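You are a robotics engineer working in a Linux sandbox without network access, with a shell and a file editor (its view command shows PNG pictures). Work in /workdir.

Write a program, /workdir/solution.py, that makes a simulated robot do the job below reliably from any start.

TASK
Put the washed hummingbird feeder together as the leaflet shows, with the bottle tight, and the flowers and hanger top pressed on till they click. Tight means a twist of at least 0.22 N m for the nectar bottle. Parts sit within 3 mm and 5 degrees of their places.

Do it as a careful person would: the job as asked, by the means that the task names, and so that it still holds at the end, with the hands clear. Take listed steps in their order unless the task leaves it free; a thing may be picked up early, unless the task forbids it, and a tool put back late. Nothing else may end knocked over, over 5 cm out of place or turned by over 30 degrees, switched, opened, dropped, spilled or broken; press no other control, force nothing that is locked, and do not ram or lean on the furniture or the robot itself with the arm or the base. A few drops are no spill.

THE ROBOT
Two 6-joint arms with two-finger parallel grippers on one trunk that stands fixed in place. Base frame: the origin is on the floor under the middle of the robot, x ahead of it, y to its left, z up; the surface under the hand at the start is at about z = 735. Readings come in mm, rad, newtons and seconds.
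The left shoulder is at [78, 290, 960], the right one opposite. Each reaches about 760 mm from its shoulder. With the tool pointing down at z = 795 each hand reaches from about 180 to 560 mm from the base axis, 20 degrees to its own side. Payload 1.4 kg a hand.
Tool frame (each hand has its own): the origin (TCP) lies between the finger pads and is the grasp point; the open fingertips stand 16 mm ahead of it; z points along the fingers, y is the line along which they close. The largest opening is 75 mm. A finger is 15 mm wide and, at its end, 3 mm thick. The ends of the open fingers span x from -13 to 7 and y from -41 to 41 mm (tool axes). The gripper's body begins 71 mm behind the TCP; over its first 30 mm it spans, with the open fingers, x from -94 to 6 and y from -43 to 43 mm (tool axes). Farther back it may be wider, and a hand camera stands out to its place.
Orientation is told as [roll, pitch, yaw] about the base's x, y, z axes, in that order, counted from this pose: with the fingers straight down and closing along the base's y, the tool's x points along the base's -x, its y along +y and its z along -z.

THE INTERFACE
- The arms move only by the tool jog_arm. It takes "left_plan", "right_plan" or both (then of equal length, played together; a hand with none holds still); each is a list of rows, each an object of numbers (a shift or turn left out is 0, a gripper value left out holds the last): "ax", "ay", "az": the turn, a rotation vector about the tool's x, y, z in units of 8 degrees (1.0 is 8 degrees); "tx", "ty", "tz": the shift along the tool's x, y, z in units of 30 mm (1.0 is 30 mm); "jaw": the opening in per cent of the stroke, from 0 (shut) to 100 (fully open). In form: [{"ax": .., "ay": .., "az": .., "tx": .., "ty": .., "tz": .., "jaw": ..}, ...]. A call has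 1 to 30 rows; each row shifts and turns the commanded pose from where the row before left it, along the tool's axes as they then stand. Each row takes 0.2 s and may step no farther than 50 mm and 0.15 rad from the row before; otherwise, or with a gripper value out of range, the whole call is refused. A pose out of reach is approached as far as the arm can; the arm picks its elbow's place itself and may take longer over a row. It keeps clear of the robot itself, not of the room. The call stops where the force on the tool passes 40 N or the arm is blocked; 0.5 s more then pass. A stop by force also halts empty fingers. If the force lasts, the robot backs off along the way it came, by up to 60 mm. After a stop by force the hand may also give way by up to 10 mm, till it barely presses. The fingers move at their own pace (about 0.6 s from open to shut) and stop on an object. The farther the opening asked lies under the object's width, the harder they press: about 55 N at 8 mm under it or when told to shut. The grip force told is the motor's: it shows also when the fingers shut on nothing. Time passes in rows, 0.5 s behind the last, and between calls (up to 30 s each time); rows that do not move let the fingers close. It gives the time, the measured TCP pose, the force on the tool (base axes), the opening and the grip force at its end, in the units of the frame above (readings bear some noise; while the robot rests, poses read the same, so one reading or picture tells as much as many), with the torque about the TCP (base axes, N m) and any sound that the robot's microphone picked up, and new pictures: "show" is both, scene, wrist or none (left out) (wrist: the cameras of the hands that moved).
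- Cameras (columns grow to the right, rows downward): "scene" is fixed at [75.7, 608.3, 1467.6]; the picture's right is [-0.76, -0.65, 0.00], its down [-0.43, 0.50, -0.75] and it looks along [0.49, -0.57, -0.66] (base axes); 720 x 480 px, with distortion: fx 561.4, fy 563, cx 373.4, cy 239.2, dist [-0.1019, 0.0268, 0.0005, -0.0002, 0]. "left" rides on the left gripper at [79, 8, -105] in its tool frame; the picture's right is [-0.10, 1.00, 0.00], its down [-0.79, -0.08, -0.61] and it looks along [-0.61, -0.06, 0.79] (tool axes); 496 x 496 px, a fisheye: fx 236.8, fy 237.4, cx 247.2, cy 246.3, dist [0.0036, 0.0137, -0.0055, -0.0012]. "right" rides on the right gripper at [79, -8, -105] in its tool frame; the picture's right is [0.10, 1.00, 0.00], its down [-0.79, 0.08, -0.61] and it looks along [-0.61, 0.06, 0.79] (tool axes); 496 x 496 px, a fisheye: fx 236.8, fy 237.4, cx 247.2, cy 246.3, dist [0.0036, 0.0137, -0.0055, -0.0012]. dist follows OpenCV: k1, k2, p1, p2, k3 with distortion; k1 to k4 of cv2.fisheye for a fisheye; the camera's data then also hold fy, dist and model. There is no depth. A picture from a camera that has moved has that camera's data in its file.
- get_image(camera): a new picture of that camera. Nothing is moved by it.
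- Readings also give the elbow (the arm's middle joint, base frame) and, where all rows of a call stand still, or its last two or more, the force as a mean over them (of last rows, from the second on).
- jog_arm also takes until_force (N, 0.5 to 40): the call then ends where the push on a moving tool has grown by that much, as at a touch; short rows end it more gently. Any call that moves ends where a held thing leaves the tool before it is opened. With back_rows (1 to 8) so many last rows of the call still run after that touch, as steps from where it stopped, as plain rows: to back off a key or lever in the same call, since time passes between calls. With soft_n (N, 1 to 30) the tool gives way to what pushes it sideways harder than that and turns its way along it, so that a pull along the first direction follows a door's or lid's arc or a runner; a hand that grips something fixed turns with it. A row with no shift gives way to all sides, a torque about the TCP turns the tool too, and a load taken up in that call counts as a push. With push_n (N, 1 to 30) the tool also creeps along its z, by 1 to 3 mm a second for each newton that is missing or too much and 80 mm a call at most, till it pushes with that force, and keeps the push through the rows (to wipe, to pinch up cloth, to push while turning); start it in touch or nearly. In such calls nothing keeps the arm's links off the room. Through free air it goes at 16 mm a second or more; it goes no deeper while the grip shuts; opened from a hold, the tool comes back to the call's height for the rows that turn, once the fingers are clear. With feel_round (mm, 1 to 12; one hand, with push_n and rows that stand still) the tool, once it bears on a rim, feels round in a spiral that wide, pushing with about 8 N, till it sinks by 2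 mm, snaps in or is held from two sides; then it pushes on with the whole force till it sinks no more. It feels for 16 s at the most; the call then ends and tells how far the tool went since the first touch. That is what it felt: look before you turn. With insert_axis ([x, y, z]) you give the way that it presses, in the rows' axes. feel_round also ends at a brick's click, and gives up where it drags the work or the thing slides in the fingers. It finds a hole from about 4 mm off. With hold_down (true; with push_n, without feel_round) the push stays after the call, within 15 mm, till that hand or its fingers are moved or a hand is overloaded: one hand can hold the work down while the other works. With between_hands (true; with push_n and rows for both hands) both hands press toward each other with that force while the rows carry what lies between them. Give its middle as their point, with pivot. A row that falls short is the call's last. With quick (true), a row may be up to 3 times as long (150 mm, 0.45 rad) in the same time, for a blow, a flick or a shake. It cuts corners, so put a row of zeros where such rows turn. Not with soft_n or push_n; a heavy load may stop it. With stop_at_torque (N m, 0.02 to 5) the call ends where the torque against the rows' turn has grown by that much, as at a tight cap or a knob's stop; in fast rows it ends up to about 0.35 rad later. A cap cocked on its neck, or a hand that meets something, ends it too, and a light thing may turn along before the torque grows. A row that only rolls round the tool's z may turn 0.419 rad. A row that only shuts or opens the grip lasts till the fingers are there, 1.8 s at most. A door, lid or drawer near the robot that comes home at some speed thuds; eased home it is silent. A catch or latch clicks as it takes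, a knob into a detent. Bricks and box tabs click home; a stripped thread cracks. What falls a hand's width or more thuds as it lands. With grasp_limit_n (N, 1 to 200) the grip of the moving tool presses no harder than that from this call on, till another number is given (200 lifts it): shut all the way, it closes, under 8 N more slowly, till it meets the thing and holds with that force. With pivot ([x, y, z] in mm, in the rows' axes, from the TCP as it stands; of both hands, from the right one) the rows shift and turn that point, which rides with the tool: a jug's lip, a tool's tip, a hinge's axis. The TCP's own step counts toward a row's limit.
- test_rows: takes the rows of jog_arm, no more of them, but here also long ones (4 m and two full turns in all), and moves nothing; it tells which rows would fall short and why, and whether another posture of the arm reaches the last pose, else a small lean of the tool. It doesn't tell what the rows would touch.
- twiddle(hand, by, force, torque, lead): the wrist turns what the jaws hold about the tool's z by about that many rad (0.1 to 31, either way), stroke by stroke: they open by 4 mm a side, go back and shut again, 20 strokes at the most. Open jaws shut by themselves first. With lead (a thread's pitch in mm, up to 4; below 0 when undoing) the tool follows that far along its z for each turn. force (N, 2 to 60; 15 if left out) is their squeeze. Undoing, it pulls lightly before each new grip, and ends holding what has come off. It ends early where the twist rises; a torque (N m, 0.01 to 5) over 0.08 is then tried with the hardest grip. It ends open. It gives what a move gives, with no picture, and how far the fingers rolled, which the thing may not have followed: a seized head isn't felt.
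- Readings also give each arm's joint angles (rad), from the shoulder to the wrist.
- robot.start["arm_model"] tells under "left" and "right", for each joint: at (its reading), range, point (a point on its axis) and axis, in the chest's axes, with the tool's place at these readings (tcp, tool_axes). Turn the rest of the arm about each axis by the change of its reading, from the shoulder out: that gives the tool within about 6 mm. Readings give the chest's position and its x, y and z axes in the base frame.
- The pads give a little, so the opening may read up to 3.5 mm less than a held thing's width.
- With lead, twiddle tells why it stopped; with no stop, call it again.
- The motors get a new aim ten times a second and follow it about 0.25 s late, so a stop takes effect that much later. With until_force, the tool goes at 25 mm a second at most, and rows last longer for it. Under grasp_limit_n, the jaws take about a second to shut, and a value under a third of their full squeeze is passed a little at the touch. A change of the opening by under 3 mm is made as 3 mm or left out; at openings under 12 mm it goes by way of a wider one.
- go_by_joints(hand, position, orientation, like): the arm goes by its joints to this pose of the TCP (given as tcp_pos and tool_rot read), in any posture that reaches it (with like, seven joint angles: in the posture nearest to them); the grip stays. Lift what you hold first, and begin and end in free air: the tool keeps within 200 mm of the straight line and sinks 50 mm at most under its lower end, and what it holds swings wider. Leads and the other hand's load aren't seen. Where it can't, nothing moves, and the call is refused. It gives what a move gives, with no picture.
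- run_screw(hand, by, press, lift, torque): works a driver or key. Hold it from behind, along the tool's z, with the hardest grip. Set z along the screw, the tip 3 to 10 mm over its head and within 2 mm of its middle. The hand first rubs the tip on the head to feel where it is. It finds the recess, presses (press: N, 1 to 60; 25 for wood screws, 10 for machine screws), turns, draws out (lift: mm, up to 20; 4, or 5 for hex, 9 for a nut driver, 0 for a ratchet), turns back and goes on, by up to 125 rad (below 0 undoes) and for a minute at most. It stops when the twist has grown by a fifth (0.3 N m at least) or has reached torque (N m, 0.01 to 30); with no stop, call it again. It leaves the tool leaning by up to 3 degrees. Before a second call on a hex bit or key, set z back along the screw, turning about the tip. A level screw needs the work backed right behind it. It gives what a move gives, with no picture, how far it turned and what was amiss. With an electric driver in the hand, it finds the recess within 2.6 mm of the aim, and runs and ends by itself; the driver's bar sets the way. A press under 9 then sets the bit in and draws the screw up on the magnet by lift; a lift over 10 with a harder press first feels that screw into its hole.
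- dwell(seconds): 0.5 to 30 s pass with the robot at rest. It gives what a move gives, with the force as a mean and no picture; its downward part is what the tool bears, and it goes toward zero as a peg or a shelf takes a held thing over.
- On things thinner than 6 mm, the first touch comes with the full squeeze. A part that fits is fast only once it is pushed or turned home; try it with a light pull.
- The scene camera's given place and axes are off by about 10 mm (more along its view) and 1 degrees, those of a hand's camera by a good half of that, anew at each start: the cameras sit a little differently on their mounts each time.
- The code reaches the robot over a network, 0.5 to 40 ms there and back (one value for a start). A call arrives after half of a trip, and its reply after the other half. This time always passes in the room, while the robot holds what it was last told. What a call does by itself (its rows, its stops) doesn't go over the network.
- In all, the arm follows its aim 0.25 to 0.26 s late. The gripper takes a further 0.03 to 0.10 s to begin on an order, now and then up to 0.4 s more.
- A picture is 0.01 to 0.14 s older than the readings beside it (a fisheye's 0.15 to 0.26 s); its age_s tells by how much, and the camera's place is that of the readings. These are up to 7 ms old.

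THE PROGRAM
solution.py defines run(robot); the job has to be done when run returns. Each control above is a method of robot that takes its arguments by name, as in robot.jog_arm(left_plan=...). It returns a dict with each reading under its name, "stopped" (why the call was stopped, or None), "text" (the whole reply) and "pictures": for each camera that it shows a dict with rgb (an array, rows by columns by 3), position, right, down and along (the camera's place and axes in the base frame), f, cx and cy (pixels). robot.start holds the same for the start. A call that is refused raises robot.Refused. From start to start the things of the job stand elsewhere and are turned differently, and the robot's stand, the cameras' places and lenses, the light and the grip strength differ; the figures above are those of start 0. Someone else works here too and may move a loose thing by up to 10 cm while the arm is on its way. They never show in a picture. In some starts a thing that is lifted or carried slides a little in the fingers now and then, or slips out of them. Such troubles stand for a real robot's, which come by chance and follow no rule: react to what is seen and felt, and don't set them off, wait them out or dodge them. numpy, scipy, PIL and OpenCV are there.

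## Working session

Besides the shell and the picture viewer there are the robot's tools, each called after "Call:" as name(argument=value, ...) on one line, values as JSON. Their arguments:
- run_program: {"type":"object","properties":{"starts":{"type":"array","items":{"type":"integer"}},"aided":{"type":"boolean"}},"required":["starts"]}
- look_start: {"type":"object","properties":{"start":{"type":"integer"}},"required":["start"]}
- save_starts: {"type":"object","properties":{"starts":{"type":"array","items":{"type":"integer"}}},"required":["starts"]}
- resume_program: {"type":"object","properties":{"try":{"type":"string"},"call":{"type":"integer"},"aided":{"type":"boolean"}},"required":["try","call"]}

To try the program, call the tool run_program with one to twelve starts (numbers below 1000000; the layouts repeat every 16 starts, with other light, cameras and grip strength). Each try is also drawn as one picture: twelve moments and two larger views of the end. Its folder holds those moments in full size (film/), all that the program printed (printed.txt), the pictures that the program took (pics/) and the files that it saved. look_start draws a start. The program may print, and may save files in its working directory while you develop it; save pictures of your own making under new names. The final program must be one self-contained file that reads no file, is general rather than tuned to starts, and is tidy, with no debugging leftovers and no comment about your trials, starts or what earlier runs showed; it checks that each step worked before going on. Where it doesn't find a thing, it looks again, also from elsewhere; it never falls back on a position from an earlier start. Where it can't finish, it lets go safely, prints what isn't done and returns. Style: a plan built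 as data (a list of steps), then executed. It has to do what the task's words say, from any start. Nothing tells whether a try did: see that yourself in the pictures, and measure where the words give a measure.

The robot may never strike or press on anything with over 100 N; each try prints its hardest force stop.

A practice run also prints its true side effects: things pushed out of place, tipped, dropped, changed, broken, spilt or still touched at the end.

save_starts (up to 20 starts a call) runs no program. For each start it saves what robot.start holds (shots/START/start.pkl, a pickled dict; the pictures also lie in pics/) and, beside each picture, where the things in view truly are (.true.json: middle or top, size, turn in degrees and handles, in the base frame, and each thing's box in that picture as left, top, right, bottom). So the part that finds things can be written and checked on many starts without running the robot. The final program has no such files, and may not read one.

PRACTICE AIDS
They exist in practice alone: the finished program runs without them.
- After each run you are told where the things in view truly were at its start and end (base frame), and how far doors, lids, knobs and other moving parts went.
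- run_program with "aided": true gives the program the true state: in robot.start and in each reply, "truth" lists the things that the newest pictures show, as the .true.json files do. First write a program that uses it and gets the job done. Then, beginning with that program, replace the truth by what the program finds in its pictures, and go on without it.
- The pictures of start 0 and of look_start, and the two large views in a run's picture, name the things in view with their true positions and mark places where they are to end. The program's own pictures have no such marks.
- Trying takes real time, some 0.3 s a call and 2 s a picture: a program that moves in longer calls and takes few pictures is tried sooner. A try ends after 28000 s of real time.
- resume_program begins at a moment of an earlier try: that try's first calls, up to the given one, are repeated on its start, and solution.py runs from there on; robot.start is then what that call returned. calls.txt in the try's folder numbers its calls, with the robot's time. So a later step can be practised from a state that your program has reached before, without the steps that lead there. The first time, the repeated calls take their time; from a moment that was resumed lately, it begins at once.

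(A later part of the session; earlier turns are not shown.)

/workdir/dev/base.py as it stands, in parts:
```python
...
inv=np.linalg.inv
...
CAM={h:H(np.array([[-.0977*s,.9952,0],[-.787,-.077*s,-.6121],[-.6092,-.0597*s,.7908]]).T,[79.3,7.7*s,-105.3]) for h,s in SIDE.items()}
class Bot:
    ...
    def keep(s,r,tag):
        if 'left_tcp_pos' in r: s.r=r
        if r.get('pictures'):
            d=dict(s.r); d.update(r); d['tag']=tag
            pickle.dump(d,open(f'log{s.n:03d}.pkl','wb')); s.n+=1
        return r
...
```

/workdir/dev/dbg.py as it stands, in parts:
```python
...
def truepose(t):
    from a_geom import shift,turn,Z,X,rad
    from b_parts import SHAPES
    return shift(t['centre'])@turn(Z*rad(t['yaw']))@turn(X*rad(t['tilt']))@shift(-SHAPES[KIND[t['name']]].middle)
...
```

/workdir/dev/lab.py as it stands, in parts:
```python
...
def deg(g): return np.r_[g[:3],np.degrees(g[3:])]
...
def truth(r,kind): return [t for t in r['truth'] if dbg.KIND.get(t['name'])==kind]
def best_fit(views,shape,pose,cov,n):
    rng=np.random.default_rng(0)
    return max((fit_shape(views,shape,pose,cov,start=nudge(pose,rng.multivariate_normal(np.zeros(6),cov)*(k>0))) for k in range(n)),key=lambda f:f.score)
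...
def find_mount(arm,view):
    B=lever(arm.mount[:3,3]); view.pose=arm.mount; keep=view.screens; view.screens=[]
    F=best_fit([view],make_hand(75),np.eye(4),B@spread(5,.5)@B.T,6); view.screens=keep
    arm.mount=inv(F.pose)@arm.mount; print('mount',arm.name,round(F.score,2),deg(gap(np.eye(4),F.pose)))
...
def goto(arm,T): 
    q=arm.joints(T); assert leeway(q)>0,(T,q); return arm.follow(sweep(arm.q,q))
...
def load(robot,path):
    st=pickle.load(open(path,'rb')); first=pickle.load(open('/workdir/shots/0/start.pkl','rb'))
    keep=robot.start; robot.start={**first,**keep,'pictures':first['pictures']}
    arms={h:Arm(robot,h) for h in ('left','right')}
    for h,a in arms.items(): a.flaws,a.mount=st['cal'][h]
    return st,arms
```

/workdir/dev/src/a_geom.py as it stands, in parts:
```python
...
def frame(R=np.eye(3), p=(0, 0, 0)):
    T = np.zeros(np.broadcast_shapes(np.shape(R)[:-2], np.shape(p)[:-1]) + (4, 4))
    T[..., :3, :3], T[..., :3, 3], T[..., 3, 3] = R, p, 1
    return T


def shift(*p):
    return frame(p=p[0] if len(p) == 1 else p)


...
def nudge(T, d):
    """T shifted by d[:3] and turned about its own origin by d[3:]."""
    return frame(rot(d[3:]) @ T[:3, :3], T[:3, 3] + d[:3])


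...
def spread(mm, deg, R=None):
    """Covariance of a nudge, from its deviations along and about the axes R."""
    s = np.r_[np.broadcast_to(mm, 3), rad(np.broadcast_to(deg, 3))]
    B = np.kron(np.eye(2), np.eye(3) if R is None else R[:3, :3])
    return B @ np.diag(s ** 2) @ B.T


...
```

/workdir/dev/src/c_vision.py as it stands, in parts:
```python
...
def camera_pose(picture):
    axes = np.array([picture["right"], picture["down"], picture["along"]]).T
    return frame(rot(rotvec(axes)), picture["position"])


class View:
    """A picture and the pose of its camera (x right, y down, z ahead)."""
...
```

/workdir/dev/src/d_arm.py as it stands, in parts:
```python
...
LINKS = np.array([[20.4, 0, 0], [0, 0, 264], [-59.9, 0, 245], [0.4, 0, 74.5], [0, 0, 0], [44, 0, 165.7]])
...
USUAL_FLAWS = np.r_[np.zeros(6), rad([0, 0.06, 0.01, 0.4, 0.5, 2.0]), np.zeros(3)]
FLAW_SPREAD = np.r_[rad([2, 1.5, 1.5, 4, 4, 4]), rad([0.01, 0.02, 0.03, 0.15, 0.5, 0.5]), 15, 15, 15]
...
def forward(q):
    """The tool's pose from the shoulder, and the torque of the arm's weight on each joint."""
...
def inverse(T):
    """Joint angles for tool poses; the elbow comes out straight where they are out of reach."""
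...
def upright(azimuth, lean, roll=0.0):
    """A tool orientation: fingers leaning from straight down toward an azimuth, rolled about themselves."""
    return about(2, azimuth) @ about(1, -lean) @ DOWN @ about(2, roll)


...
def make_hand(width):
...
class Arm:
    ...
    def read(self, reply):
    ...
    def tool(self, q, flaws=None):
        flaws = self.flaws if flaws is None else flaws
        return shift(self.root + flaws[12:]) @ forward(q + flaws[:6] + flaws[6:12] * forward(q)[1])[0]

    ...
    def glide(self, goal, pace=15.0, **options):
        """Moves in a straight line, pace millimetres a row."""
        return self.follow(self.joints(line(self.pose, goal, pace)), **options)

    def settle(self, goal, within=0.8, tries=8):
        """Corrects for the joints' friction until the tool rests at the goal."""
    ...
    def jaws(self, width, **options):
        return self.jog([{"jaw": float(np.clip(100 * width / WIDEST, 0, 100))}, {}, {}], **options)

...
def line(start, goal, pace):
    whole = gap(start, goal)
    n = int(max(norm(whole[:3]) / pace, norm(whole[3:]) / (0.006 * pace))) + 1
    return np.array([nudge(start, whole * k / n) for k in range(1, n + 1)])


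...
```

```bash
cd /workdir && cat > tmp/cal5.py <<'E'
import sys; sys.path[:0]=['/workdir/dev']
from lab import *
import base,json,glob
class R: pass
r=R(); r.start=pickle.load(open('shots/0/start.pkl','rb'))
D={}
for run in ['006_start9','006_start14']:
  O=pickle.load(open(f'tmp/cal_{run}.pkl','rb'))
  for h in base.SIDE:
    arm=Arm(r,h); obs=[o for o in O if o['h']==h and o['score']>.4]; dish=obs[0]['dish']
    d=pickle.load(open(f'runs/{run}/log000.pkl','rb')); arm.mount=base.CAM[h]; find_mount(arm,View(d['pictures'][h],arm.mount))
    D[run,h]=arm.root,arm.mount,dish,np.array([inverse(shift(-arm.root)@o['tool']) for o in obs]),np.array([inv(o['true2'])@dish for o in obs])
st=pickle.load(open('runs/008_start0/state.pkl','rb'))
for h in base.SIDE:
    arm=Arm(r,h); m0=arm.mount; find_mount(arm,View(r.start['pictures'][h],arm.mount)); mf=arm.mount
    arm.flaws,arm.mount=st['cal'][h]; dish=dbg.truepose(truth(st,'dish')[0]); Q=[];REL=[]
    for f in sorted(glob.glob(f'runs/00[89]_start0/pics/*{h}.png')):
        p=dict(r.start['pictures'][h]); j=json.load(open(f[:-3]+'json')); p.update({k:j[k] for k in ('position','right','down','along') if k in j}); p['rgb']=cv2.imread(f)[...,::-1]
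        q=inverse(shift(-arm.root)@camera_pose(p)@inv(m0)); v=View(p,arm.tool(q)@arm.mount); v.screens.append((make_hand(75),arm.tool(q),1))
        F=best_fit([v],SHAPES['dish'],dish,spread(8,2),10)
        if F.score>.5 and F.count>300: Q.append(q); REL.append(inv(v.pose)@F.pose)
    D['0',h]=arm.root,mf,dish,np.array(Q),np.array(REL)
pickle.dump(D,open('tmp/cal5.pkl','wb'))
for k in [('006_start9','left'),('0','left')]:
    root,m,dish,q,rel=D[k]; T=dish@inv(rel)@inv(m); N=shift(root)@forward(q)[0]
    print(k)
    for a,b,c in zip(q,gap(N,T),inverse(shift(-root)@T)): print(a,deg(b),np.degrees(c-a))
E
python tmp/cal5.py
```

```text
mount left 0.95 [-4.52 -0.89  7.25  0.11 -0.18  0.17]
mount right 0.97 [ 0.21 -1.97 -5.76  0.43  0.03  0.03]
mount left 0.93 [ 5.55  5.21 -2.93  0.3  -0.23  0.23]
mount right 0.98 [ 2.34 -5.88  0.99 -0.1   0.19 -0.14]
mount left 0.91 [-6.45  8.44 10.42 -0.01  0.89 -0.15]
mount right 0.91 [-1.59  3.26 -4.11 -0.65  0.09 -0.31]
('006_start9', 'left')
[ 0.25  0.22  2.39 -0.42  0.39  0.37] [  2.13  -1.78 -15.8   -1.98   4.77   0.04] [-0.12  3.48 -3.97  5.33  0.33 -0.73]
[-0.55  0.56  1.3   1.3   0.02 -1.73] [ 1.72 11.15 -2.47  1.95  3.55  0.64] [ 1.51  3.11 -4.24  5.2   0.11  0.88]
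[-0.63  0.46  1.73  0.24 -0.16 -1.58] [  3.52  11.37 -17.88   2.3    3.96  -0.02] [ 1.66  2.81 -2.82  4.42  1.36  1.08]
[-0.46  0.81  0.85  1.15  0.   -0.91] [-2.68  8.39 -7.69  1.71  4.47  0.2 ] [ 0.89  5.34 -8.57  8.    0.61  0.54]
[ 0.42 -0.02  2.36  0.34  0.73 -0.73] [ 4.62 -5.47 -6.01 -2.59  4.2  -0.1 ] [-1.16  3.97 -2.87  2.64  0.2  -1.7 ]
[-1.04  0.4   1.73  0.31 -0.75 -0.11] [  7.27  13.75 -15.11   3.86   2.74  -0.31] [ 2.    1.63 -0.39  2.04  1.7   2.13]
[-1.06  0.71  1.31  0.62 -0.65  0.59] [  7.64  16.44 -10.95   3.85   3.    -0.02] [ 1.96  1.33 -0.96  3.37  1.47  1.85]
[ 0.07 -0.13  2.43  0.02  0.8   0.33] [  0.82  -1.19 -12.59  -0.64   4.9   -0.23] [-0.07  4.12 -2.67  3.37  0.34 -0.16]
[-0.93  0.42  1.69  0.53 -0.25  1.63] [  5.99  16.24 -13.56   3.75   3.37   0.45] [ 2.12  2.1  -2.07  4.68  1.07  1.38]
[0.05 0.55 1.65 1.01 0.76 1.9 ] [ 0.71  0.22 -1.48 -0.13  4.83  0.05] [-0.02  4.2  -6.28  6.84 -0.1  -0.11]
[-0.48 -0.05  2.63 -0.3   0.32  1.85] [  5.33  10.52 -20.4    1.86   4.68   0.31] [ 2.71  3.96 -2.71  4.24  2.03  1.42]
[-0.67 -0.05  2.65 -0.32  0.06  1.55] [  6.17  12.78 -19.2    2.38   4.53   0.07] [ 3.61  3.45 -2.33  4.12  3.1   1.87]
[-0.6   0.45  1.9  -0.18 -0.28 -0.36] [  4.07   9.44 -18.68   2.29   4.25  -0.31] [ 1.61  2.9  -3.26  4.95  1.79  0.83]
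[-0.08  0.54  1.39  1.33  0.32 -0.99] [ 2.36  1.76  1.99 -0.19  4.23  0.35] [ 0.49  4.32 -6.09  6.05  0.48  0.24]
[-0.4   0.88  0.97  0.59  0.63 -0.33] [  1.63   9.13 -12.21   1.8    5.24  -0.01] [  1.06   5.93 -10.02  10.1    0.9    0.81]
[-0.61  0.01  2.33  0.33 -0.07  1.64] [  1.64  10.82 -12.33   2.42   4.29   0.16] [ 2.19  3.3  -2.63  4.16  1.21  1.68]
[-0.38  0.05  2.22  0.42  0.42  1.61] [ -0.01  10.25 -11.58   1.66   4.87   0.39] [ 1.85  3.85 -3.51  5.39  0.71  1.42]
[-0.23  0.1   2.49 -0.48  0.14  0.76] [  2.29   2.62 -18.78   0.61   4.99  -0.28] [ 0.91  3.51 -3.37  4.91  1.26  0.24]
[-1.12  0.3   1.91  0.54 -0.76  1.32] [ 10.19  12.78 -10.35   4.37   2.34   0.41] [ 2.37  1.77 -0.77  2.3   0.8   2.46]
[-0.25  0.58  1.51  0.48  0.36  0.05] [-2.68  4.19 -9.8   0.9   4.91 -0.04] [ 0.55  3.69 -5.25  6.67  0.58  0.36]
[-0.73  0.79  1.04  0.93 -0.02  1.05] [ 2.09 15.42 -9.37  3.28  4.45  0.63] [ 1.63  4.64 -7.41  8.27  0.75  0.8 ]
[-0.69  0.92  0.71  1.39 -0.09 -1.49] [-1.52 13.34 -6.22  2.53  3.49  0.11] [ 1.18  3.88 -6.07  6.4   0.32  1.06]
[-0.83  0.4   1.97 -0.07 -0.69  0.62] [  7.12  10.94 -15.84   3.17   3.57  -0.19] [ 1.98  2.35 -1.79  3.27  1.87  1.5 ]
[ 0.37  0.08  2.36  0.16  0.85 -0.93] [ 5.58 -3.34 -6.61 -2.45  4.49 -0.05] [-0.8   3.89 -3.24  3.28  0.24 -1.51]
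[-0.43 -0.12  2.31  0.28  0.36 -1.17] [  4.38   8.02 -12.31   1.47   4.75   0.19] [ 2.09  4.09 -2.9   4.22  1.56  1.3 ]
[-0.79  0.37  1.94 -0.16 -0.06  1.66] [  8.97  10.85 -20.62   3.6    4.36   0.07] [ 2.08  2.52 -3.37  6.44  1.9   0.83]
[-0.55 -0.4   2.53  0.33 -0.35 -1.52] [  1.85   7.89 -14.68   1.64   4.01  -0.25] [ 2.65  3.56 -1.12  1.17  2.22  2.07]
[-0.19  0.27  1.9   0.51  0.57 -0.13] [-0.67  3.48 -7.16  0.68  4.87 -0.06] [ 0.61  3.78 -4.18  5.65  0.49  0.62]
[-0.12  0.69  1.21  0.57  0.68  1.2 ] [ -0.62   4.67 -12.83   0.75   5.46   0.21] [ 0.47  4.9  -8.1   8.95  0.07  0.36]
[-0.67  0.9   1.11  0.35 -0.22 -0.08] [  1.57  12.16 -16.81   2.73   4.59  -0.3 ] [ 1.37  3.91 -6.13  7.36  1.62  0.8 ]
[-0.73  0.35  2.1  -0.33 -0.18 -0.31] [  5.82  11.67 -21.15   2.94   3.94  -0.2 ] [ 2.08  2.83 -2.42  4.33  2.09  0.99]
[-0.18  0.36  1.91 -0.05  0.52  0.46] [  1.01   4.47 -15.19   0.78   5.32   0.13] [ 0.66  3.42 -4.59  6.69  0.5   0.28]
[-1.01  0.81  1.08  0.98 -0.86 -0.69] [ 6.54 14.5  -8.63  3.59  2.82  0.15] [ 1.7   1.93 -1.81  2.83  0.79  2.12]
[-0.34  1.    0.83  1.02  0.05 -1.69] [-3.08  6.48 -9.03  1.16  4.31  0.25] [ 0.64  5.57 -9.63  8.53  0.39  0.31]
[-0.44  0.23  2.1  -0.1   0.6  -0.12] [  4.95   9.73 -14.74   1.75   5.19  -0.39] [ 1.97  3.83 -4.29  6.73  2.13  1.41]
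[-0.85  0.14  2.07  0.15 -0.25 -0.35] [  3.64  14.48 -16.66   3.24   3.55  -0.18] [ 2.3   2.25 -1.21  3.38  2.    1.57]
('0', 'left')
[-0.51  0.7   1.07  0.83  0.02  0.01] [-4.21 -4.55  6.62 -0.85 -2.94 -0.79] [-0.89 -3.67  5.62 -4.92 -0.66  0.31]
[-0.61  0.66  1.19  0.82 -0.28 -1.59] [-5.13 -5.62  6.94 -0.92 -2.08 -0.67] [-0.96 -2.49  3.48 -3.21 -0.54 -0.06]
[-0.3   0.59  1.39  0.67  0.23 -1.67] [-6.13 -3.11  9.97 -0.03 -2.98 -0.8 ] [-0.74 -3.31  3.9  -3.32 -0.73  0.5 ]
[-0.16  1.03  0.62  1.24  0.48 -1.7 ] [-4.51  0.09  8.3  -0.22 -3.15 -0.79] [-0.08 -5.9   9.74 -6.59 -0.1   0.86]
[-0.69  0.94  0.64  1.21 -0.41 -1.58] [-5.72 -7.61  5.51 -1.35 -1.56 -0.73] [-0.98 -3.6   6.09 -4.45 -0.05 -0.27]
[-0.85  0.98  0.73  1.17 -0.48  1.74] [-5.29 -7.37  3.4  -1.74 -0.82 -0.82] [-0.8  -2.37  3.86 -3.28  0.5  -0.15]
[-0.72  0.58  1.41  0.66 -0.23  1.7 ] [-6.29 -8.65  7.79 -1.29 -1.7  -1.15] [-1.21 -1.93  2.27 -2.47 -0.17  0.02]
[-0.39  0.66  1.17  0.86  0.31  1.63] [-3.58 -3.79  9.73 -0.94 -3.23 -0.92] [-0.57 -3.73  5.31 -4.77 -0.18  0.52]
[-0.33  1.04  0.48  1.31  0.43  1.62] [-0.51 -3.89 13.21 -1.52 -4.61 -0.87] [ -0.35  -9.28  16.   -11.35   0.13   0.55]
[-0.34  0.8   0.87  1.15  0.43  1.61] [-2.66 -3.68  7.62 -1.16 -3.46 -0.93] [-0.43 -4.93  7.95 -6.44  0.1   0.55]
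[-0.33  0.9   0.71  1.21  0.43  1.62] [-3.65 -3.23  7.34 -1.16 -3.59 -0.76] [-0.43 -6.57 11.35 -8.39  0.04  0.37]
[-0.33  0.99  0.56  1.28  0.43  1.62] [-3.79 -2.61  6.85 -1.01 -3.55 -0.74] [ -0.4   -8.1   14.59 -10.    -0.08   0.43]
[-0.33  1.02  0.52  1.3   0.43  1.62] [-3.9  -1.74  6.2  -0.99 -3.39 -0.78] [ -0.3   -8.61  15.77 -10.45   0.     0.57]
[-0.33  1.06  0.44  1.33  0.43  1.62] [-4.77 -1.32  6.04 -1.12 -3.42 -0.76] [ -0.25 -10.31  19.25 -12.3    0.12   0.55]
[-0.33  1.08  0.41  1.34  0.43  1.61] [-5.36 -1.14  5.82 -1.03 -3.47 -0.68] [ -0.29 -11.21  21.08 -13.29  -0.02   0.46]
[-0.33  1.14  0.34  1.37  0.43  1.62] [-6.92 -0.23  4.83 -1.09 -3.38 -0.75] [ -0.22 -13.33  25.51 -15.49   0.1    0.58]
[-0.33  1.16  0.27  1.39  0.43  1.62] [-6.82 -0.4   4.59 -1.16 -3.27 -0.77] [ -0.19 -14.76  28.55 -17.02   0.22   0.59]
[-0.33  1.    0.52  1.29  0.43  1.62] [-12.06   1.18  -5.87  -0.49  -1.71  -0.64] [ -0.28  -9.77  20.   -11.84   0.04   0.41]
[-0.33  0.95  0.64  1.25  0.43  1.61] [-3.29 -1.2   5.56 -1.4  -3.5  -0.65] [-0.12 -7.4  13.41 -9.57  0.34  0.48]
```

```bash
cd /workdir && cat > tmp/cal6.py <<'E'
import sys; sys.path[:0]=['/workdir/dev']
from lab import *
import d_arm
D=pickle.load(open('tmp/cal5.pkl','rb')); L0=LINKS.copy()
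def jac(q):
    T=forward(q)[0]; return np.stack([gap(T,forward(q+1e-5*np.eye(6)[j])[0])/1e-5 for j in range(6)],-1)
for k,(root,m,dish,q,rel) in D.items():
    if k==('0','left'): keep=np.ones(len(q),bool); keep[[8,17]]=False; q,rel=q[keep],rel[keep]
    tau=forward(q)[1]; J=jac(q); print(k,len(q))
    def res(x,mode):
        dq=rad(x[:6])*4+(USUAL_FLAWS[6:12]+FLAW_SPREAD[6:12]*x[6:12])*tau; s=x[12:15]*15
        if 'len' in mode: LINKS[1,2]=264+x[21]*5; LINKS[2,2]=245+x[22]*5; LINKS[3,2]=74.5+x[23]*5; LINKS[0,0]=20.4+5*x[24]
        if 'dls' in mode:
            W=np.diag([1,1,1,300,300,300.]); A=W@J; lam=abs(20+20*x[25])
            dq=dq+np.linalg.solve(A.transpose(0,2,1)@A+lam**2*np.eye(6),(A.transpose(0,2,1)@np.r_[s,0,0,0])[...,None])[...,0]; s=0
        T=shift(root+s)@forward(q+dq)[0]; LINKS[:]=L0
        cam=T@nudge(np.eye(4),x[15:21]*np.r_[1,1,1,rad([.4,.4,.4])])@m
        return np.r_[(gap(dish,cam@rel)/np.r_[1,1,1,rad([.3,.3,.3])]).ravel(),x]
    for mode in ('','len','dls'):
        s=least_squares(res,np.zeros(26),args=(mode,),loss='soft_l1'); x=s.x
        print(f'  {mode:6s}{s.cost:6.1f}',s.fun[:-26].reshape(-1,6).std(0),'off',x[:6]*4,'sh',x[12:15]*15,'len',x[21:25]*5,x[25].round(1),'m',x[15:21].round(1),'c',np.degrees(USUAL_FLAWS[6:12]+FLAW_SPREAD[6:12]*x[6:12]))
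E
python tmp/cal6.py
```

```text
('006_start9', 'left') 36
          63.4 [1.   1.14 0.94 0.57 0.72 0.52] off [ 0.07 -0.94 -0.05  4.94  0.43 -0.38] sh [19.09  1.09 -6.62] len [0. 0. 0. 0.] 0.0 m [ 0.5 -0.3 -1.5  0.7  0.4  0.1] c [0.   0.06 0.02 0.39 0.51 1.94]
  len     61.3 [0.96 1.09 0.91 0.6  0.66 0.52] off [ 0.06 -0.6  -0.25  4.85  0.42 -0.39] sh [20.69  0.13 -6.05] len [-0.46 -0.94  1.58 -2.04] 0.0 m [ 0.3 -0.3 -2.9  0.6  0.3  0.1] c [-0.    0.05  0.02  0.47  0.45  1.9 ]
  dls     65.8 [0.84 1.15 1.11 0.62 0.71 0.52] off [ 0.1  -0.76  0.06  4.79  0.38 -0.32] sh [20.18  0.33 -4.96] len [0. 0. 0. 0.] 0.1 m [ 0.4 -0.5 -2.   0.7  0.4  0.1] c [0.   0.05 0.03 0.36 0.35 1.92]
('006_start9', 'right') 44
          57.6 [0.67 1.3  0.64 0.56 0.45 0.53] off [ 0.65 -1.35  0.38  1.16  2.37  0.73] sh [ 5.27  2.42 -4.97] len [0. 0. 0. 0.] 0.0 m [ 0.3  0.3 -2.  -0.2  0.1 -0.1] c [ 0.    0.06  0.01  0.28 -0.35  1.93]
  len     55.8 [0.65 1.27 0.63 0.58 0.4  0.53] off [ 0.66 -1.05  0.03  1.23  2.38  0.75] sh [ 5.97  2.56 -5.01] len [ 0.63  0.15  1.1  -2.44] 0.0 m [ 0.2  0.3 -2.5 -0.2  0.  -0.1] c [ 0.    0.05  0.01  0.34 -0.4   1.88]
  dls     56.3 [0.64 1.29 0.63 0.57 0.42 0.51] off [ 0.64 -1.43  0.45  1.19  2.38  0.72] sh [ 5.91  2.91 -5.32] len [0. 0. 0. 0.] 1.2 m [ 0.2  0.2 -2.2 -0.2  0.1 -0. ] c [-0.    0.07  0.    0.27 -0.34  1.94]
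('006_start14', 'left') 12
          14.8 [0.79 1.05 0.52 0.26 0.48 0.62] off [ 1.01 -1.13  0.63  2.88  3.12  1.13] sh [13.44  3.46 -2.75] len [0. 0. 0. 0.] 0.0 m [ 0.5 -0.3 -0.6  0.5 -0.4  0.1] c [-0.    0.05  0.01  0.5   0.83  1.98]
  len     14.6 [0.8  1.06 0.48 0.26 0.49 0.62] off [ 1.01 -1.02  0.36  3.07  3.12  1.14] sh [13.44  3.4  -3.75] len [ 0.66  0.7  -0.42 -1.37] 0.0 m [ 0.5 -0.3 -0.6  0.5 -0.4  0.1] c [-0.    0.05  0.01  0.48  0.82  1.98]
  dls     14.4 [0.71 0.99 0.61 0.26 0.47 0.59] off [ 1.02 -1.2   0.89  2.83  3.08  1.16] sh [14.71  2.59 -2.04] len [0. 0. 0. 0.] -0.1 m [ 0.5 -0.5 -0.9  0.5 -0.4  0.2] c [-0.    0.05  0.01  0.47  0.89  1.99]
('006_start14', 'right') 21
          29.7 [0.7  1.18 0.76 0.52 0.62 0.52] off [ 0.01 -1.04  0.22  0.28  0.9   0.04] sh [ 0.69  1.72 -1.58] len [0. 0. 0. 0.] 0.0 m [-0.   0.3 -1.3  0.2 -0.1 -0.1] c [-0.    0.07  0.01  0.43  0.08  1.86]
  len     29.4 [0.71 1.13 0.77 0.52 0.63 0.52] off [ 0.01 -0.84  0.11  0.28  0.9   0.04] sh [ 1.57  2.3  -2.19] len [-0.05 -0.9  -0.5  -0.33] 0.0 m [-0.1  0.2 -1.5  0.2 -0.  -0.1] c [-0.    0.07  0.01  0.42  0.14  1.85]
  dls     29.7 [0.7  1.17 0.76 0.51 0.61 0.52] off [ 0.01 -1.07  0.25  0.28  0.9   0.04] sh [ 0.79  1.86 -1.65] len [0. 0. 0. 0.] 0.0 m [-0.1  0.3 -1.4  0.2 -0.  -0.1] c [-0.    0.07  0.01  0.42  0.08  1.86]
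('0', 'left') 17
          21.9 [1.12 0.82 0.78 0.49 0.56 0.36] off [ 1.23  0.15 -1.66 -2.12  0.69  2.02] sh [-20.14  -7.53   1.53] len [0. 0. 0. 0.] 0.0 m [ 0.3 -0.6 -0.1 -0.1 -0.2  0.2] c [-0.    0.05  0.01  0.45  0.72  1.88]
  len     20.6 [0.92 0.77 0.81 0.48 0.55 0.35] off [ 1.19  1.37 -2.25 -2.77  0.66  1.98] sh [-20.01  -7.33   3.3 ] len [-1.1   2.18 -6.93 -2.49] 0.0 m [ 0.3 -0.7 -0.1 -0.1 -0.2  0.2] c [0.   0.06 0.01 0.43 0.72 1.88]
  dls     25.3 [1.11 0.84 0.84 0.5  0.58 0.41] off [ 1.1  -1.51  2.16 -4.22  0.69  1.91] sh [-13.78  -8.56   7.04] len [0. 0. 0. 0.] -0.7 m [ 0.1 -1.3 -0.3 -0.4 -0.1  0.3] c [-0.    0.06  0.01  0.32  1.4   1.86]
('0', 'right') 9
          11.9 [0.46 0.72 0.96 0.56 0.92 0.41] off [-0.1  -0.06  0.46  0.33  0.25  0.65] sh [ 4.09 -0.67  5.51] len [0. 0. 0. 0.] 0.0 m [ 0.7  0.5 -0.9 -0.6  0.3 -0.1] c [-0.    0.05  0.01  0.42  0.9   1.9 ]
  len     10.3 [0.45 0.63 0.7  0.59 0.92 0.46] off [-0.14 -0.39  0.56  0.49  0.22  0.61] sh [ 0.31 -2.2   5.33] len [-0.19  2.18  0.03  2.78] 0.0 m [ 0.9  0.5 -0.2 -0.6  0.3 -0.1] c [-0.    0.06  0.01  0.4   0.56  1.9 ]
  dls     12.5 [0.46 0.72 0.97 0.58 0.98 0.38] off [-0.2  -0.1   0.69  0.16  0.24  0.56] sh [4.1  0.39 6.1 ] len [0. 0. 0. 0.] -0.4 m [ 0.7  0.5 -1.1 -0.6  0.3 -0.1] c [0.   0.05 0.01 0.42 0.94 1.91]
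```

```bash
cd /workdir && cat > solution.py <<'E'
import sys; sys.path.insert(0,'/workdir/dev')
from lab import *
def run(robot):
    st,arms=load(robot,'/workdir/runs/008_start0/state.pkl'); a=arms['left']
    a.jaws(0)
    for lean,roll in ((10,0),(30,0),(10,90)):
        az=np.arctan2(100-300,440-60); R=upright(az,rad(lean),rad(roll))
        T=frame(R,np.array([440,100,747+8])-R@[3,0,16])
        goto(a,shift(0,0,60)@T); a.glide(T); a.settle(T); P0=a.pose; print('lean',lean,roll,'F',a.force)
        def rep(tag): print('   ->',tag,deg(gap(P0,a.pose)),'F',a.force,a.reply['t'])
        a.glide(shift(0,0,-16)@T,pace=2,until_force=4); rep('touch'); print(a.reply['text'][-300:] if lean==10 else '')
        a.jog([{},{}]); rep('rest')
        for k in range(3): a.glide(shift(0,0,-3)@a.pose); rep('3 mm more')
        a.glide(shift(0,0,20)@a.pose); rep('up20'); a.settle(T); rep('settled')
        down=(a.reading[:3,:3].T@-Z).tolist()
        for kw in (dict(push_n=8),dict(push_n=8,insert_axis=down),dict(push_n=20,insert_axis=down),dict(push_n=15,insert_axis=down,feel_round=3)):
            try:
                a.jog([{}]*10,**kw); rep('push')
                if lean==10 and roll==0: print(a.reply['text'][:300])
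                a.jog([{},{}]); rep('rest')
            except robot.Refused as e: print('refused',e)
            a.glide(shift(0,0,15)@a.pose); rep('up15'); a.settle(T)
        a.glide(shift(0,0,60)@a.pose)
E
```

```text
(no output)
```

Call:
resume_program(try="008_start0", call=42)

```text
start 0: the program ran to its end; ended at 282 s after 152 calls; force stops 0; side effects: none; picture: runs/010_start0/film.png
truly, at the start (base frame, mm): nectar dish middle [613.0, -9.0, 773.0], turned 98.0 degrees; feeder cover middle [640.0, 235.0, 758.0], turned -90.0 degrees; perch middle [518.0, 305.0, 754.0], turned 180.0 degrees; perch middle [366.0, 256.0, 742.0], turned -111.0 degrees; perch middle [577.0, 127.0, 754.0], turned -78.0 degrees; perch middle [431.0, 265.0, 754.0], turned -18.0 degrees; perch middle [498.0, 375.0, 747.0], turned -30.0 degrees; perch middle [353.0, -66.0, 742.0], turned 100.0 degrees; feeding flower middle [515.0, -201.0, 755.0], turned -163.0 degrees; feeding flower middle [477.0, -289.0, 755.0], turned 21.0 degrees; feeding flower middle [498.0, -393.0, 743.0], turned 173.0 degrees; feeding flower middle [601.0, -395.0, 743.0], turned 34.0 degrees; feeding flower middle [391.0, -262.0, 743.0], turned -143.0 degrees; feeding flower middle [517.0, -337.0, 755.0], turned -179.0 degrees; nectar bottle middle [655.0, -200.0, 814.0], turned -90.0 degrees; hanger top middle [602.0, -273.0, 769.0], turned -9.0 degrees
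truly, at the end (base frame, mm): nectar dish middle [613.0, -9.0, 773.0], turned 98.0 degrees; feeder cover middle [640.0, 235.0, 758.0], turned -90.0 degrees; perch middle [518.0, 305.0, 754.0], turned 180.0 degrees; perch middle [366.0, 256.0, 742.0], turned -111.0 degrees; perch middle [578.0, 127.0, 754.0], turned -78.0 degrees; perch middle [432.0, 265.0, 754.0], turned -18.0 degrees; perch middle [498.0, 375.0, 747.0], turned -28.0 degrees; perch middle [353.0, -66.0, 742.0], turned 100.0 degrees; feeding flower middle [515.0, -201.0, 755.0], turned -163.0 degrees; feeding flower middle [477.0, -289.0, 755.0], turned 21.0 degrees; feeding flower middle [498.0, -393.0, 743.0], turned 173.0 degrees; feeding flower middle [601.0, -395.0, 743.0], turned 34.0 degrees; feeding flower middle [391.0, -262.0, 743.0], turned -144.0 degrees; feeding flower middle [517.0, -337.0, 755.0], turned -179.0 degrees; nectar bottle middle [655.0, -200.0, 814.0], turned -90.0 degrees; hanger top middle [602.0, -273.0, 769.0], turned -9.0 degrees
26.9
.0
right_grip_force: 0.0
right_joint angles: [-0.452, -0.01, 0.0, 1.887, 1.244, 1.571, -0.476]
right_elbow: [75.9, -308.3, 1224.0]
left joints allow a turn about the tool's z of: [0.524, -3.665]
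chest position: [-0.1, 0.0, 960.1]
chest axes: [[1.0, 0.0, 0.0001], [0.0, 1.0, 0.0], [-0.0001, 0.0, 1.0]]
   -> rest [ 3.99 -3.57 -6.39 -0.61 -1.15 -0.13] F [-0.7  0.8  3.1] 227.8
   -> 3 mm more [ 4.38 -2.54 -6.68 -0.61 -1.15 -0.01] F [-2.   1.2  4.3] 228.5
   -> 3 mm more [ 3.79 -3.78 -6.59 -0.61 -1.15 -0.13] F [-2.7  1.8  5. ] 229.2
   -> 3 mm more [ 3.78 -3.68 -6.69 -0.56 -1.17 -0.13] F [-3.1  0.8  8. ] 229.9
   -> up20 [ 1.46 -2.67 -2.68 -0.28 -0.87 -0.4 ] F [ 1.  -0.4 -0.4] 230.8
   -> settled [ 0.39 -0.08 -0.33 -0.09 -0.22 -0.23] F [ 0.4  0.8 -0.4] 232.9
  [119] t=235.4 left n=10 {'push_n': 8} p=[440.   97.3 764.2] F=[-3.2, 1.0, 6.3] M=[-0.09, 0.05, -0.02] w=0.0 g=42.5 stop=None {}
   -> push [ 3.8  -1.77 -6.8  -0.33 -0.73 -0.24] F [-3.2  1.   6.3] 235.4
   -> rest [ 3.8  -1.77 -6.8  -0.33 -0.73 -0.24] F [-3.4  1.8  7.1] 236.3
   -> up15 [ 3.82 -1.48 -5.47 -0.21 -0.47 -0.23] F [-1.   0.5 -1.2] 237.2
  [128] t=244.1 left n=10 {'push_n': 8, 'insert_axis': [-0.016999181178498718, -0.12366460185899174, 0.9921784587897067]} p=[439.2  96.6 764.3] F=[-2.2, -0.3, 7.6] M=[-0.07, 0.06, -0.03] w=0.0 g=41.8 stop=None {}
   -> push [ 2.98 -2.5  -6.7  -0.53 -1.01 -0.41] F [-2.2 -0.3  7.6] 244.1
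   -> rest [ 2.98 -2.5  -6.7  -0.53 -1.01 -0.41] F [-2.6  0.5  6.2] 244.9
   -> up15 [ 3.18 -2.29 -5.8  -0.53 -1.01 -0.41] F [ 0.1 -1.1  0.3] 245.8
  [134] t=250.5 left n=10 {'push_n': 20, 'insert_axis': [-0.016999181178498718, -0.12366460185899174, 0.9921784587897067]} p=[439.5  96.7 763.7] F=[-8.3, 2.4, 17.3] M=[-0.16, 0.12, -0.1] w=0.0 g=42.2 stop=None {}
   -> push [ 3.28 -2.44 -7.36  0.6  -1.47 -0.07] F [-8.3  2.4 17.3] 250.5
   -> rest [ 3.28 -2.44 -7.36  0.6  -1.47 -0.07] F [-7.7  1.7 17.3] 251.4
   -> up15 [ 3.18 -2.24 -6.65  0.6  -1.47 -0.07] F [-4.1  1.4  9.7] 252.3
  [144] t=275.3 left n=10 {'push_n': 15, 'insert_axis': [-0.016999181178498718, -0.12366460185899174, 0.9921784587897067], 'feel_round': 3} p=[441.2  97.6 764.3] F=[-3.3, 0.0, 9.6] M=[-0.07, 0.04, 0.03] w=0.0 g=42.7 stop=None {'the left tool went since the first touch': [0.7, 0.0, 0.0]}
   -> push [ 4.93 -1.49 -6.69 -0.59 -2.68 -0.06] F [-3.3  0.   9.6] 275.3
   -> rest [ 4.93 -1.48 -6.68 -0.61 -2.72  0.05] F [-2.9  0.3  9.5] 276.2
   -> up15 [ 4.92 -1.69 -6.17 -0.64 -2.77  0.05] F [-0.7 -0.3  2.4] 277.1
```

```bash
cd /workdir && cat runs/010_start0/printed.txt | cut -c1-330 | sed 's/np.float64//g' | head -90
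```

```text
lean 10 0 F [ 0.   0.4 -0.4]
  [11] t=99.2 left n=8 {'until_force': 4} p=[444.   97.7 765.5] F=[-0.7, -0.4, 3.7] M=[-0.01, 0.05, 0.02] w=0.0 g=42.3 stop=None {}
   -> touch [ 4.19 -2.59 -5.33 -0.37 -1.13  0.2 ] F [-0.7 -0.4  3.7] 99.2
.0
right_grip_force: 0.1
right_joint angles: [-0.452, -0.009, 0.0, 1.883, 1.244, 1.571, -0.476]
right_elbow: [75.9, -308.3, 1224.0]
left joints allow a turn about the tool's z of: [2.094, -2.094]
chest position: [0.0, 0.0, 960.1]
chest axes: [[1.0, 0.0, 0.0001], [0.0, 1.0, 0.0], [-0.0001, 0.0, 1.0]]
   -> rest [ 4.49 -2.17 -5.04 -0.37 -1.14  0.2 ] F [-0.6  0.5  2.8] 100.1
   -> 3 mm more [ 4.29 -2.38 -5.23 -0.37 -1.13  0.2 ] F [-0.7  0.8  3.4] 100.8
   -> 3 mm more [ 4.49 -1.76 -5.63 -0.37 -1.13  0.32] F [-1.3  0.6  6. ] 101.5
   -> 3 mm more [ 4.3  -2.79 -5.54 -0.37 -1.13  0.2 ] F [-0.6 -0.6  6.6] 102.2
   -> up20 [ 0.69 -0.49 -4.46  0.07 -0.22  0.2 ] F [-1.5  0.   0. ] 103.2
   -> settled [ 0.29 -0.83  0.56  0.13 -0.38 -0.12] F [-0.7 -0.3 -0.4] 106.0
  [21] t=108.5 left n=10 {'push_n': 8} p=[443.5  97.6 765.4] F=[-2.9, 1.4, 6.5] M=[-0.05, 0.02, -0.02] w=0.0 g=42.2 stop=None {}
   -> push [ 3.62 -2.69 -5.38 -0.62 -0.77  0.02] F [-2.9  1.4  6.5] 108.5
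t: 108.5
left_tcp_pos: [446.6, 104.1, 762.6]
left_tool_rot: [0.005, -0.134, -0.473]
left_ft_force: [-2.9, 1.4, 6.5]
left_mean force: [-1.7, 1.12, 3.9]
left_moment: [-0.05, 0.02, -0.02]
left_width: 0.0
left_grip_force: 42.2
left_joint angles: [0.471, 0.881, 0.0, 1.431, 0.695, 1.576, -0.003]
left_elbo
   -> rest [ 3.62 -2.69 -5.28 -0.62 -0.77  0.02] F [-1.7  0.9  5.5] 109.4
   -> up15 [ 4.55 -3.57 -3.2  -0.62 -0.77 -0.1 ] F [-0.3 -0.3  0.5] 110.3
  [28] t=115.6 left n=10 {'push_n': 8, 'insert_axis': [0.12169758381254775, -0.013895487234122646, 0.9924699559829078]} p=[442.8  98.6 765.4] F=[-0.9, 1.1, 6.5] M=[0.0, 0.02, 0.05] w=0.0 g=42.5 stop=None {}
   -> push [ 2.9  -1.62 -5.39 -0.34 -0.84 -0.05] F [-0.9  1.1  6.5] 115.6
t: 115.6
left_tcp_pos: [445.9, 105.2, 762.6]
left_tool_rot: [0.01, -0.133, -0.475]
left_ft_force: [-0.9, 1.1, 6.5]
left_mean force: [-0.66, 0.49, 4.19]
left_moment: [0.0, 0.02, 0.05]
left_width: 0.0
left_grip_force: 42.5
left_joint angles: [0.471, 0.88, 0.0, 1.436, 0.695, 1.581, -0.003]
left_elbow: 
   -> rest [ 2.8  -1.62 -5.39 -0.34 -0.84 -0.05] F [-0.6  0.4  6.3] 116.5
   -> up15 [ 2.78 -0.1  -4.44 -0.19 -0.66  0.08] F [ 0.  -0.7 -1.1] 117.4
  [34] t=122.0 left n=10 {'push_n': 20, 'insert_axis': [0.12169758381254775, -0.013895487234122646, 0.9924699559829078]} p=[444.2  97.4 764.8] F=[-4.2, 1.3, 16.5] M=[0.04, 0.1, -0.02] w=0.0 g=42.0 stop=None {}
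   -> push [ 4.31 -2.89 -6.08 -0.4  -0.94  0.01] F [-4.2  1.3 16.5] 122.0
t: 122.0
left_tcp_pos: [447.3, 103.9, 761.9]
left_tool_rot: [0.01, -0.135, -0.474]
left_ft_force: [-4.2, 1.3, 16.5]
left_mean force: [-1.88, 1.26, 9.16]
left_moment: [0.04, 0.1, -0.02]
left_width: 0.0
left_grip_force: 42.0
left_joint angles: [0.473, 0.885, 0.0, 1.428, 0.695, 1.581, -0.002]
left_elbo
   -> rest [ 4.31 -2.89 -5.98 -0.4  -0.94  0.07] F [-4.3  2.3 15.9] 122.9
   -> up15 [ 4.62 -2.88 -5.48 -0.39 -0.94  0.01] F [-1.8  0.7  8.7] 123.8
  [45] t=147.4 left n=10 {'push_n': 15, 'insert_axis': [0.12169758381254775, -0.013895487234122646, 0.9924699559829078], 'feel_round': 3} p=[445.2  98.5 765.5] F=[0.1, -1.1, 8.1] M=[0.04, 0.07, 0.02] w=0.0 g=42.6 stop=None {'the left tool went since the first touch': [0.4, -0.1, 0.0]}
   -> push [ 5.32 -1.71 -5.29 -0.77 -1.15 -0.5 ] F [ 0.1 -1.1  8.1] 147.4
t: 147.4
left_tcp_pos: [448.3, 105.0, 762.6]
left_tool_rot: [0.005, -0.141, -0.482]
left_ft_force: [0.1, -1.1, 8.1]
left_mean force: [-1.52, 0.75, 8.1]
left_moment: [0.04, 0.07, 0.02]
left_width: 0.0
left_grip_force: 42.6
left_joint angles: [0.468, 0.878, 0.0, 1.438, 0.684, 1.574, -0.012]
left_elbow
   -> rest [ 4.53 -3.27 -5.39 -0.78 -1.14 -0.61] F [-2.1  0.4  8.4] 148.3
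   -> up15 [ 4.43 -3.37 -4.89 -0.79 -1.13 -0.27] F [-0.2  0.   2.4] 149.2
lean 30 0 F [-0.7  0.7 -0.5]
  [58] t=160.1 left n=8 {'until_force': 4} p=[434.1 103.5 765.6] F=[-0.9, -0.3, -0.7] M=[-0.03, 0.03, 0.03] w=0.0 g=42.8 stop=stopped in row 6 (left hand): the force on the tool changed by as much as was asked; the commanded pose now lies on the row's line, as far along as the tool got {'stopped in row 6 (left hand)': "the force
   -> touch [-0.37  0.99 -4.37  0.13  0.38  0.03] F [-0.9 -0.3 -0.7] 160.1

   -> rest [-0.36  0.89 -4.37  0.13  0.37 -0.09] F [ 0.1 -0.2  0.3] 161.0
   -> 3 mm more [-0.35  0.68 -4.59  0.18  0.48 -0.09] F [-1.6  0.5  2.5] 161.7
   -> 3 mm more [-0.36  0.58 -4.87  0.13  0.38 -0.09] F [-3.6  1.8  5. ] 162.4
   -> 3 mm more [-0.16  0.99 -4.99  0.18  0.48  0.03] F [-2.9  1.3  6.3] 163.1
   -> up20 [-2.11  1.5   1.25  0.47  1.09 -0.08] F [ 0.6 -0.5 -1. ] 164.0
   -> settled [ 0.4  -0.49  0.49 -0.05  0.03  0.14] F [ 0.9  0.1 -1. ] 168.3
  [70] t=170.8 left n=10 {'push_n': 8} p=[440.5  99.9 765.1] F=[-4.2, 2.0, 8.0] M=[0.04, 0.02, -0.01] w=0.0 g=42.5 stop=None {}
   -> push [ 5.98 -2.55 -4.9   0.07  0.3   0.26] F [-4.2  2.   8. ] 170.8
   -> rest [ 6.08 -2.45 -4.8   0.07  0.3   0.26] F [-4.2  2.2  7.3] 171.8
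   -> up15 [ 6.71 -2.23 -3.17  0.15  0.57  0.23] F [ 0.7 -1.  -0.5] 172.7
  [77] t=178.0 left n=10 {'push_n': 8, 'insert_axis': [0.455558948244843, 0.004451009550687238, 0.8901944917758322]} p=[438.  101.3 765.1] F=[-3.2, 1.2, 7.9] M=[0.0, 0.08, 0.02] w=0.0 g=42.2 stop=None {}
   -> push [ 3.57 -1.16 -4.84 -0.33 -0.72 -0.11] F [-3.2  1.2  7.9] 178.0
   -> rest [ 3.57 -1.16 -4.84 -0.33 -0.72 -0.11] F [-4.   0.7  8.8] 178.9
   -> up15 [ 3.47 -0.76 -4.26 -0.28 -0.62 -0.11] F [-0.3  0.5 -1.2] 179.8
```

```bash
cd /workdir && cat > solution.py <<'E'
import sys; sys.path.insert(0,'/workdir/dev')
from lab import *
def jac(q):
    T=forward(q)[0]; return np.stack([gap(T,forward(q+1e-5*np.eye(6)[j])[0])/1e-5 for j in range(6)],-1)*np.r_[[1e-3]*3,[1]*3][:,None]
def run(robot):
    st,arms=load(robot,'/workdir/runs/008_start0/state.pkl'); a=arms['left']; rng=np.random.default_rng(0)
    a.jaws(0); L=[]
    for lean,roll in ((10,0),(30,0),(15,90)):
        az=np.arctan2(100-300,440-60); R=upright(az,rad(lean),rad(roll))
        T=frame(R,np.array([440,100,747+8])-R@[3,0,16])
        goto(a,shift(0,0,60)@T); a.glide(T); a.settle(T); C=a.reading; C0=C
        for k in range(25):
            z=rng.uniform(15,40); G=nudge(C0,np.r_[rng.normal(size=2)*z*.12,-z,rng.normal(size=3)*.03])
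            r=a.jog([row(inv(C)@G),{},{},{},{}]); C=G
            L.append((lean,inverse(C)-a.q,-jac(a.q).T@np.r_[r['left_mean force'],r['left_moment']],a.q,r['left_mean force'],r['left_moment']))
        a.jog([row(inv(C)@C0)]); a.glide(shift(0,0,60)@a.pose)
    for lean in (10,30,15):
        D=np.array([l[1] for l in L if l[0]==lean]); Tq=np.array([l[2] for l in L if l[0]==lean])
        for j in range(6):
            k,b=np.polyfit(D[:,j],Tq[:,j],1); print(lean,j,'kp %.1f b %.2f res %.3f range %.3f'%(k,b,(Tq[:,j]-k*D[:,j]-b).std(),D[:,j].std()))
    pickle.dump(L,open('L.pkl','wb'))
E
```

```text
(no output)
```

Call:
resume_program(try="008_start0", call=42)

```text
start 0: the program crashed; ended at 159 s after 52 calls; force stops 2, the hardest at 40 N; side effects: none; picture: runs/011_start0/film.png
truly, at the start (base frame, mm): nectar dish middle [613.0, -9.0, 773.0], turned 98.0 degrees; feeder cover middle [640.0, 235.0, 758.0], turned -90.0 degrees; perch middle [518.0, 305.0, 754.0], turned 180.0 degrees; perch middle [366.0, 256.0, 742.0], turned -111.0 degrees; perch middle [577.0, 127.0, 754.0], turned -78.0 degrees; perch middle [431.0, 265.0, 754.0], turned -18.0 degrees; perch middle [498.0, 375.0, 747.0], turned -30.0 degrees; perch middle [353.0, -66.0, 742.0], turned 100.0 degrees; feeding flower middle [515.0, -201.0, 755.0], turned -163.0 degrees; feeding flower middle [477.0, -289.0, 755.0], turned 21.0 degrees; feeding flower middle [498.0, -393.0, 743.0], turned 173.0 degrees; feeding flower middle [601.0, -395.0, 743.0], turned 34.0 degrees; feeding flower middle [391.0, -262.0, 743.0], turned -143.0 degrees; feeding flower middle [517.0, -337.0, 755.0], turned -179.0 degrees; nectar bottle middle [655.0, -200.0, 814.0],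 turned -90.0 degrees; hanger top middle [602.0, -273.0, 769.0], turned -9.0 degrees
truly, at the end (base frame, mm): nectar dish middle [614.0, -9.0, 773.0], turned 98.0 degrees; feeder cover middle [641.0, 235.0, 758.0], turned -90.0 degrees; perch middle [519.0, 305.0, 754.0], turned 180.0 degrees; perch middle [366.0, 256.0, 742.0], turned -111.0 degrees; perch middle [578.0, 127.0, 754.0], turned -78.0 degrees; perch middle [432.0, 265.0, 754.0], turned -18.0 degrees; perch middle [498.0, 375.0, 747.0], turned -28.0 degrees; perch middle [353.0, -66.0, 742.0], turned 100.0 degrees; feeding flower middle [516.0, -201.0, 755.0], turned -163.0 degrees; feeding flower middle [478.0, -289.0, 755.0], turned 21.0 degrees; feeding flower middle [498.0, -393.0, 743.0], turned 173.0 degrees; feeding flower middle [601.0, -395.0, 743.0], turned 34.0 degrees; feeding flower middle [391.0, -262.0, 743.0], turned -144.0 degrees; feeding flower middle [518.0, -337.0, 755.0], turned -179.0 degrees; nectar bottle middle [656.0, -200.0, 814.0], turned -90.0 degrees; hanger top middle [603.0, -273.0, 769.0], turned -9.0 degrees
{} p=[435.9 102.7 774.4] F=[-0.5, 0.2, 0.1] M=[-0.01, -0.01, -0.01] w=0.0 g=0.0 stop=None {'stops so far': '1, the hardest at 40 N'}
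  [44] t=148.5 left n=5 {} p=[439.4 100.3 766.2] F=[0.3, -0.7, 0.0] M=[-0.03, 0.0, -0.03] w=0.0 g=0.0 stop=stopped in row 3 (left hand): the force on the tool passed its limit at 40 N (the readings are from after the stop); the commanded pose is now the measured one {'stops so far': '2, the hardest at 40 N', 'stopped in row 3 (left hand)': 'the force on the tool passed its limit at 40 N (the readings are from after the stop); the commanded pose is now the measured one'}
  [45] t=150.0 left n=5 {} p=[431.2 104.2 779.9] F=[1.4, 0.6, 0.8] M=[0.01, 0.0, 0.03] w=0.0 g=0.0 stop=None {'stops so far': '2, the hardest at 40 N'}
  [46] t=151.6 left n=5 {} p=[435.4  99.4 767.4] F=[-0.2, -0.3, 0.5] M=[-0.02, 0.03, -0.01] w=0.0 g=0.1 stop=None {'stops so far': '2, the hardest at 40 N'}
  [47] t=153.1 left n=5 {} p=[432.4 105.6 784.8] F=[-1.1, -1.0, 0.3] M=[-0.04, 0.01, 0.02] w=0.0 g=0.1 stop=None {'stops so far': '2, the hardest at 40 N'}
  [48] t=154.6 left n=5 {} p=[433.9  98.3 767.5] F=[-0.9, 0.2, 1.2] M=[0.01, -0.01, 0.02] w=0.0 g=0.2 stop=None {'stops so far': '2, the hardest at 40 N'}
  [49] t=156.1 left n=5 {} p=[430.6 104.4 774.1] F=[-0.3, 0.3, 0.3] M=[0.0, -0.04, 0.02] w=0.0 g=0.0 stop=None {'stops so far': '2, the hardest at 40 N'}
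  [50] t=157.6 left n=5 {} p=[431.4  98.4 775.9] F=[0.1, 0.7, -1.0] M=[-0.03, -0.02, 0.01] w=0.0 g=0.1 stop=None {'stops so far': '2, the hardest at 40 N'}
  [51] t=159.1 left n=5 {} p=[428.2  96.7 775.7] F=[0.3, 0.1, -0.7] M=[0.03, 0.02, 0.01] w=0.0 g=0.1 stop=None {'stops so far': '2, the hardest at 40 N'}
Traceback (most recent call last):
  File "solution.py", line 14, in run
    r=a.jog([row(inv(C)@G),{},{},{},{}]); C=G
  File "/workdir/dev/src/d_arm.py", line 119, in jog
    reply = self.read(self.robot.jog_arm(**{self.name + "_plan": rows}, **options))
                      ~~~~~~~~~~~~~~~~~~^^^^^^^^^^^^^^^^^^^^^^^^^^^^^^^^^^^^^^^^^^
Refused: row 1 steps farther than a row can; nothing moved
```

```bash
cd /workdir && python - <<'E'
s=open('solution.py').read()
s=s.replace("for k in range(25):","G=shift(0,0,-14)@C; a.jog([row(inv(x)@y) for x,y in zip([C,*line(C,G,2)],line(C,G,2))]); C=G\n        for k in range(20):")
s=s.replace("z=rng.uniform(15,40)","z=rng.uniform(15,35)").replace("r=a.jog([row(inv(C)@G),{},{},{},{}]); C=G","P=line(C,G,6); a.jog([row(inv(x)@y) for x,y in zip([C,*P],P)]); r=a.jog([{}]*5); C=G")
open('solution.py','w').write(s)
E
```

```text
(no output)
```

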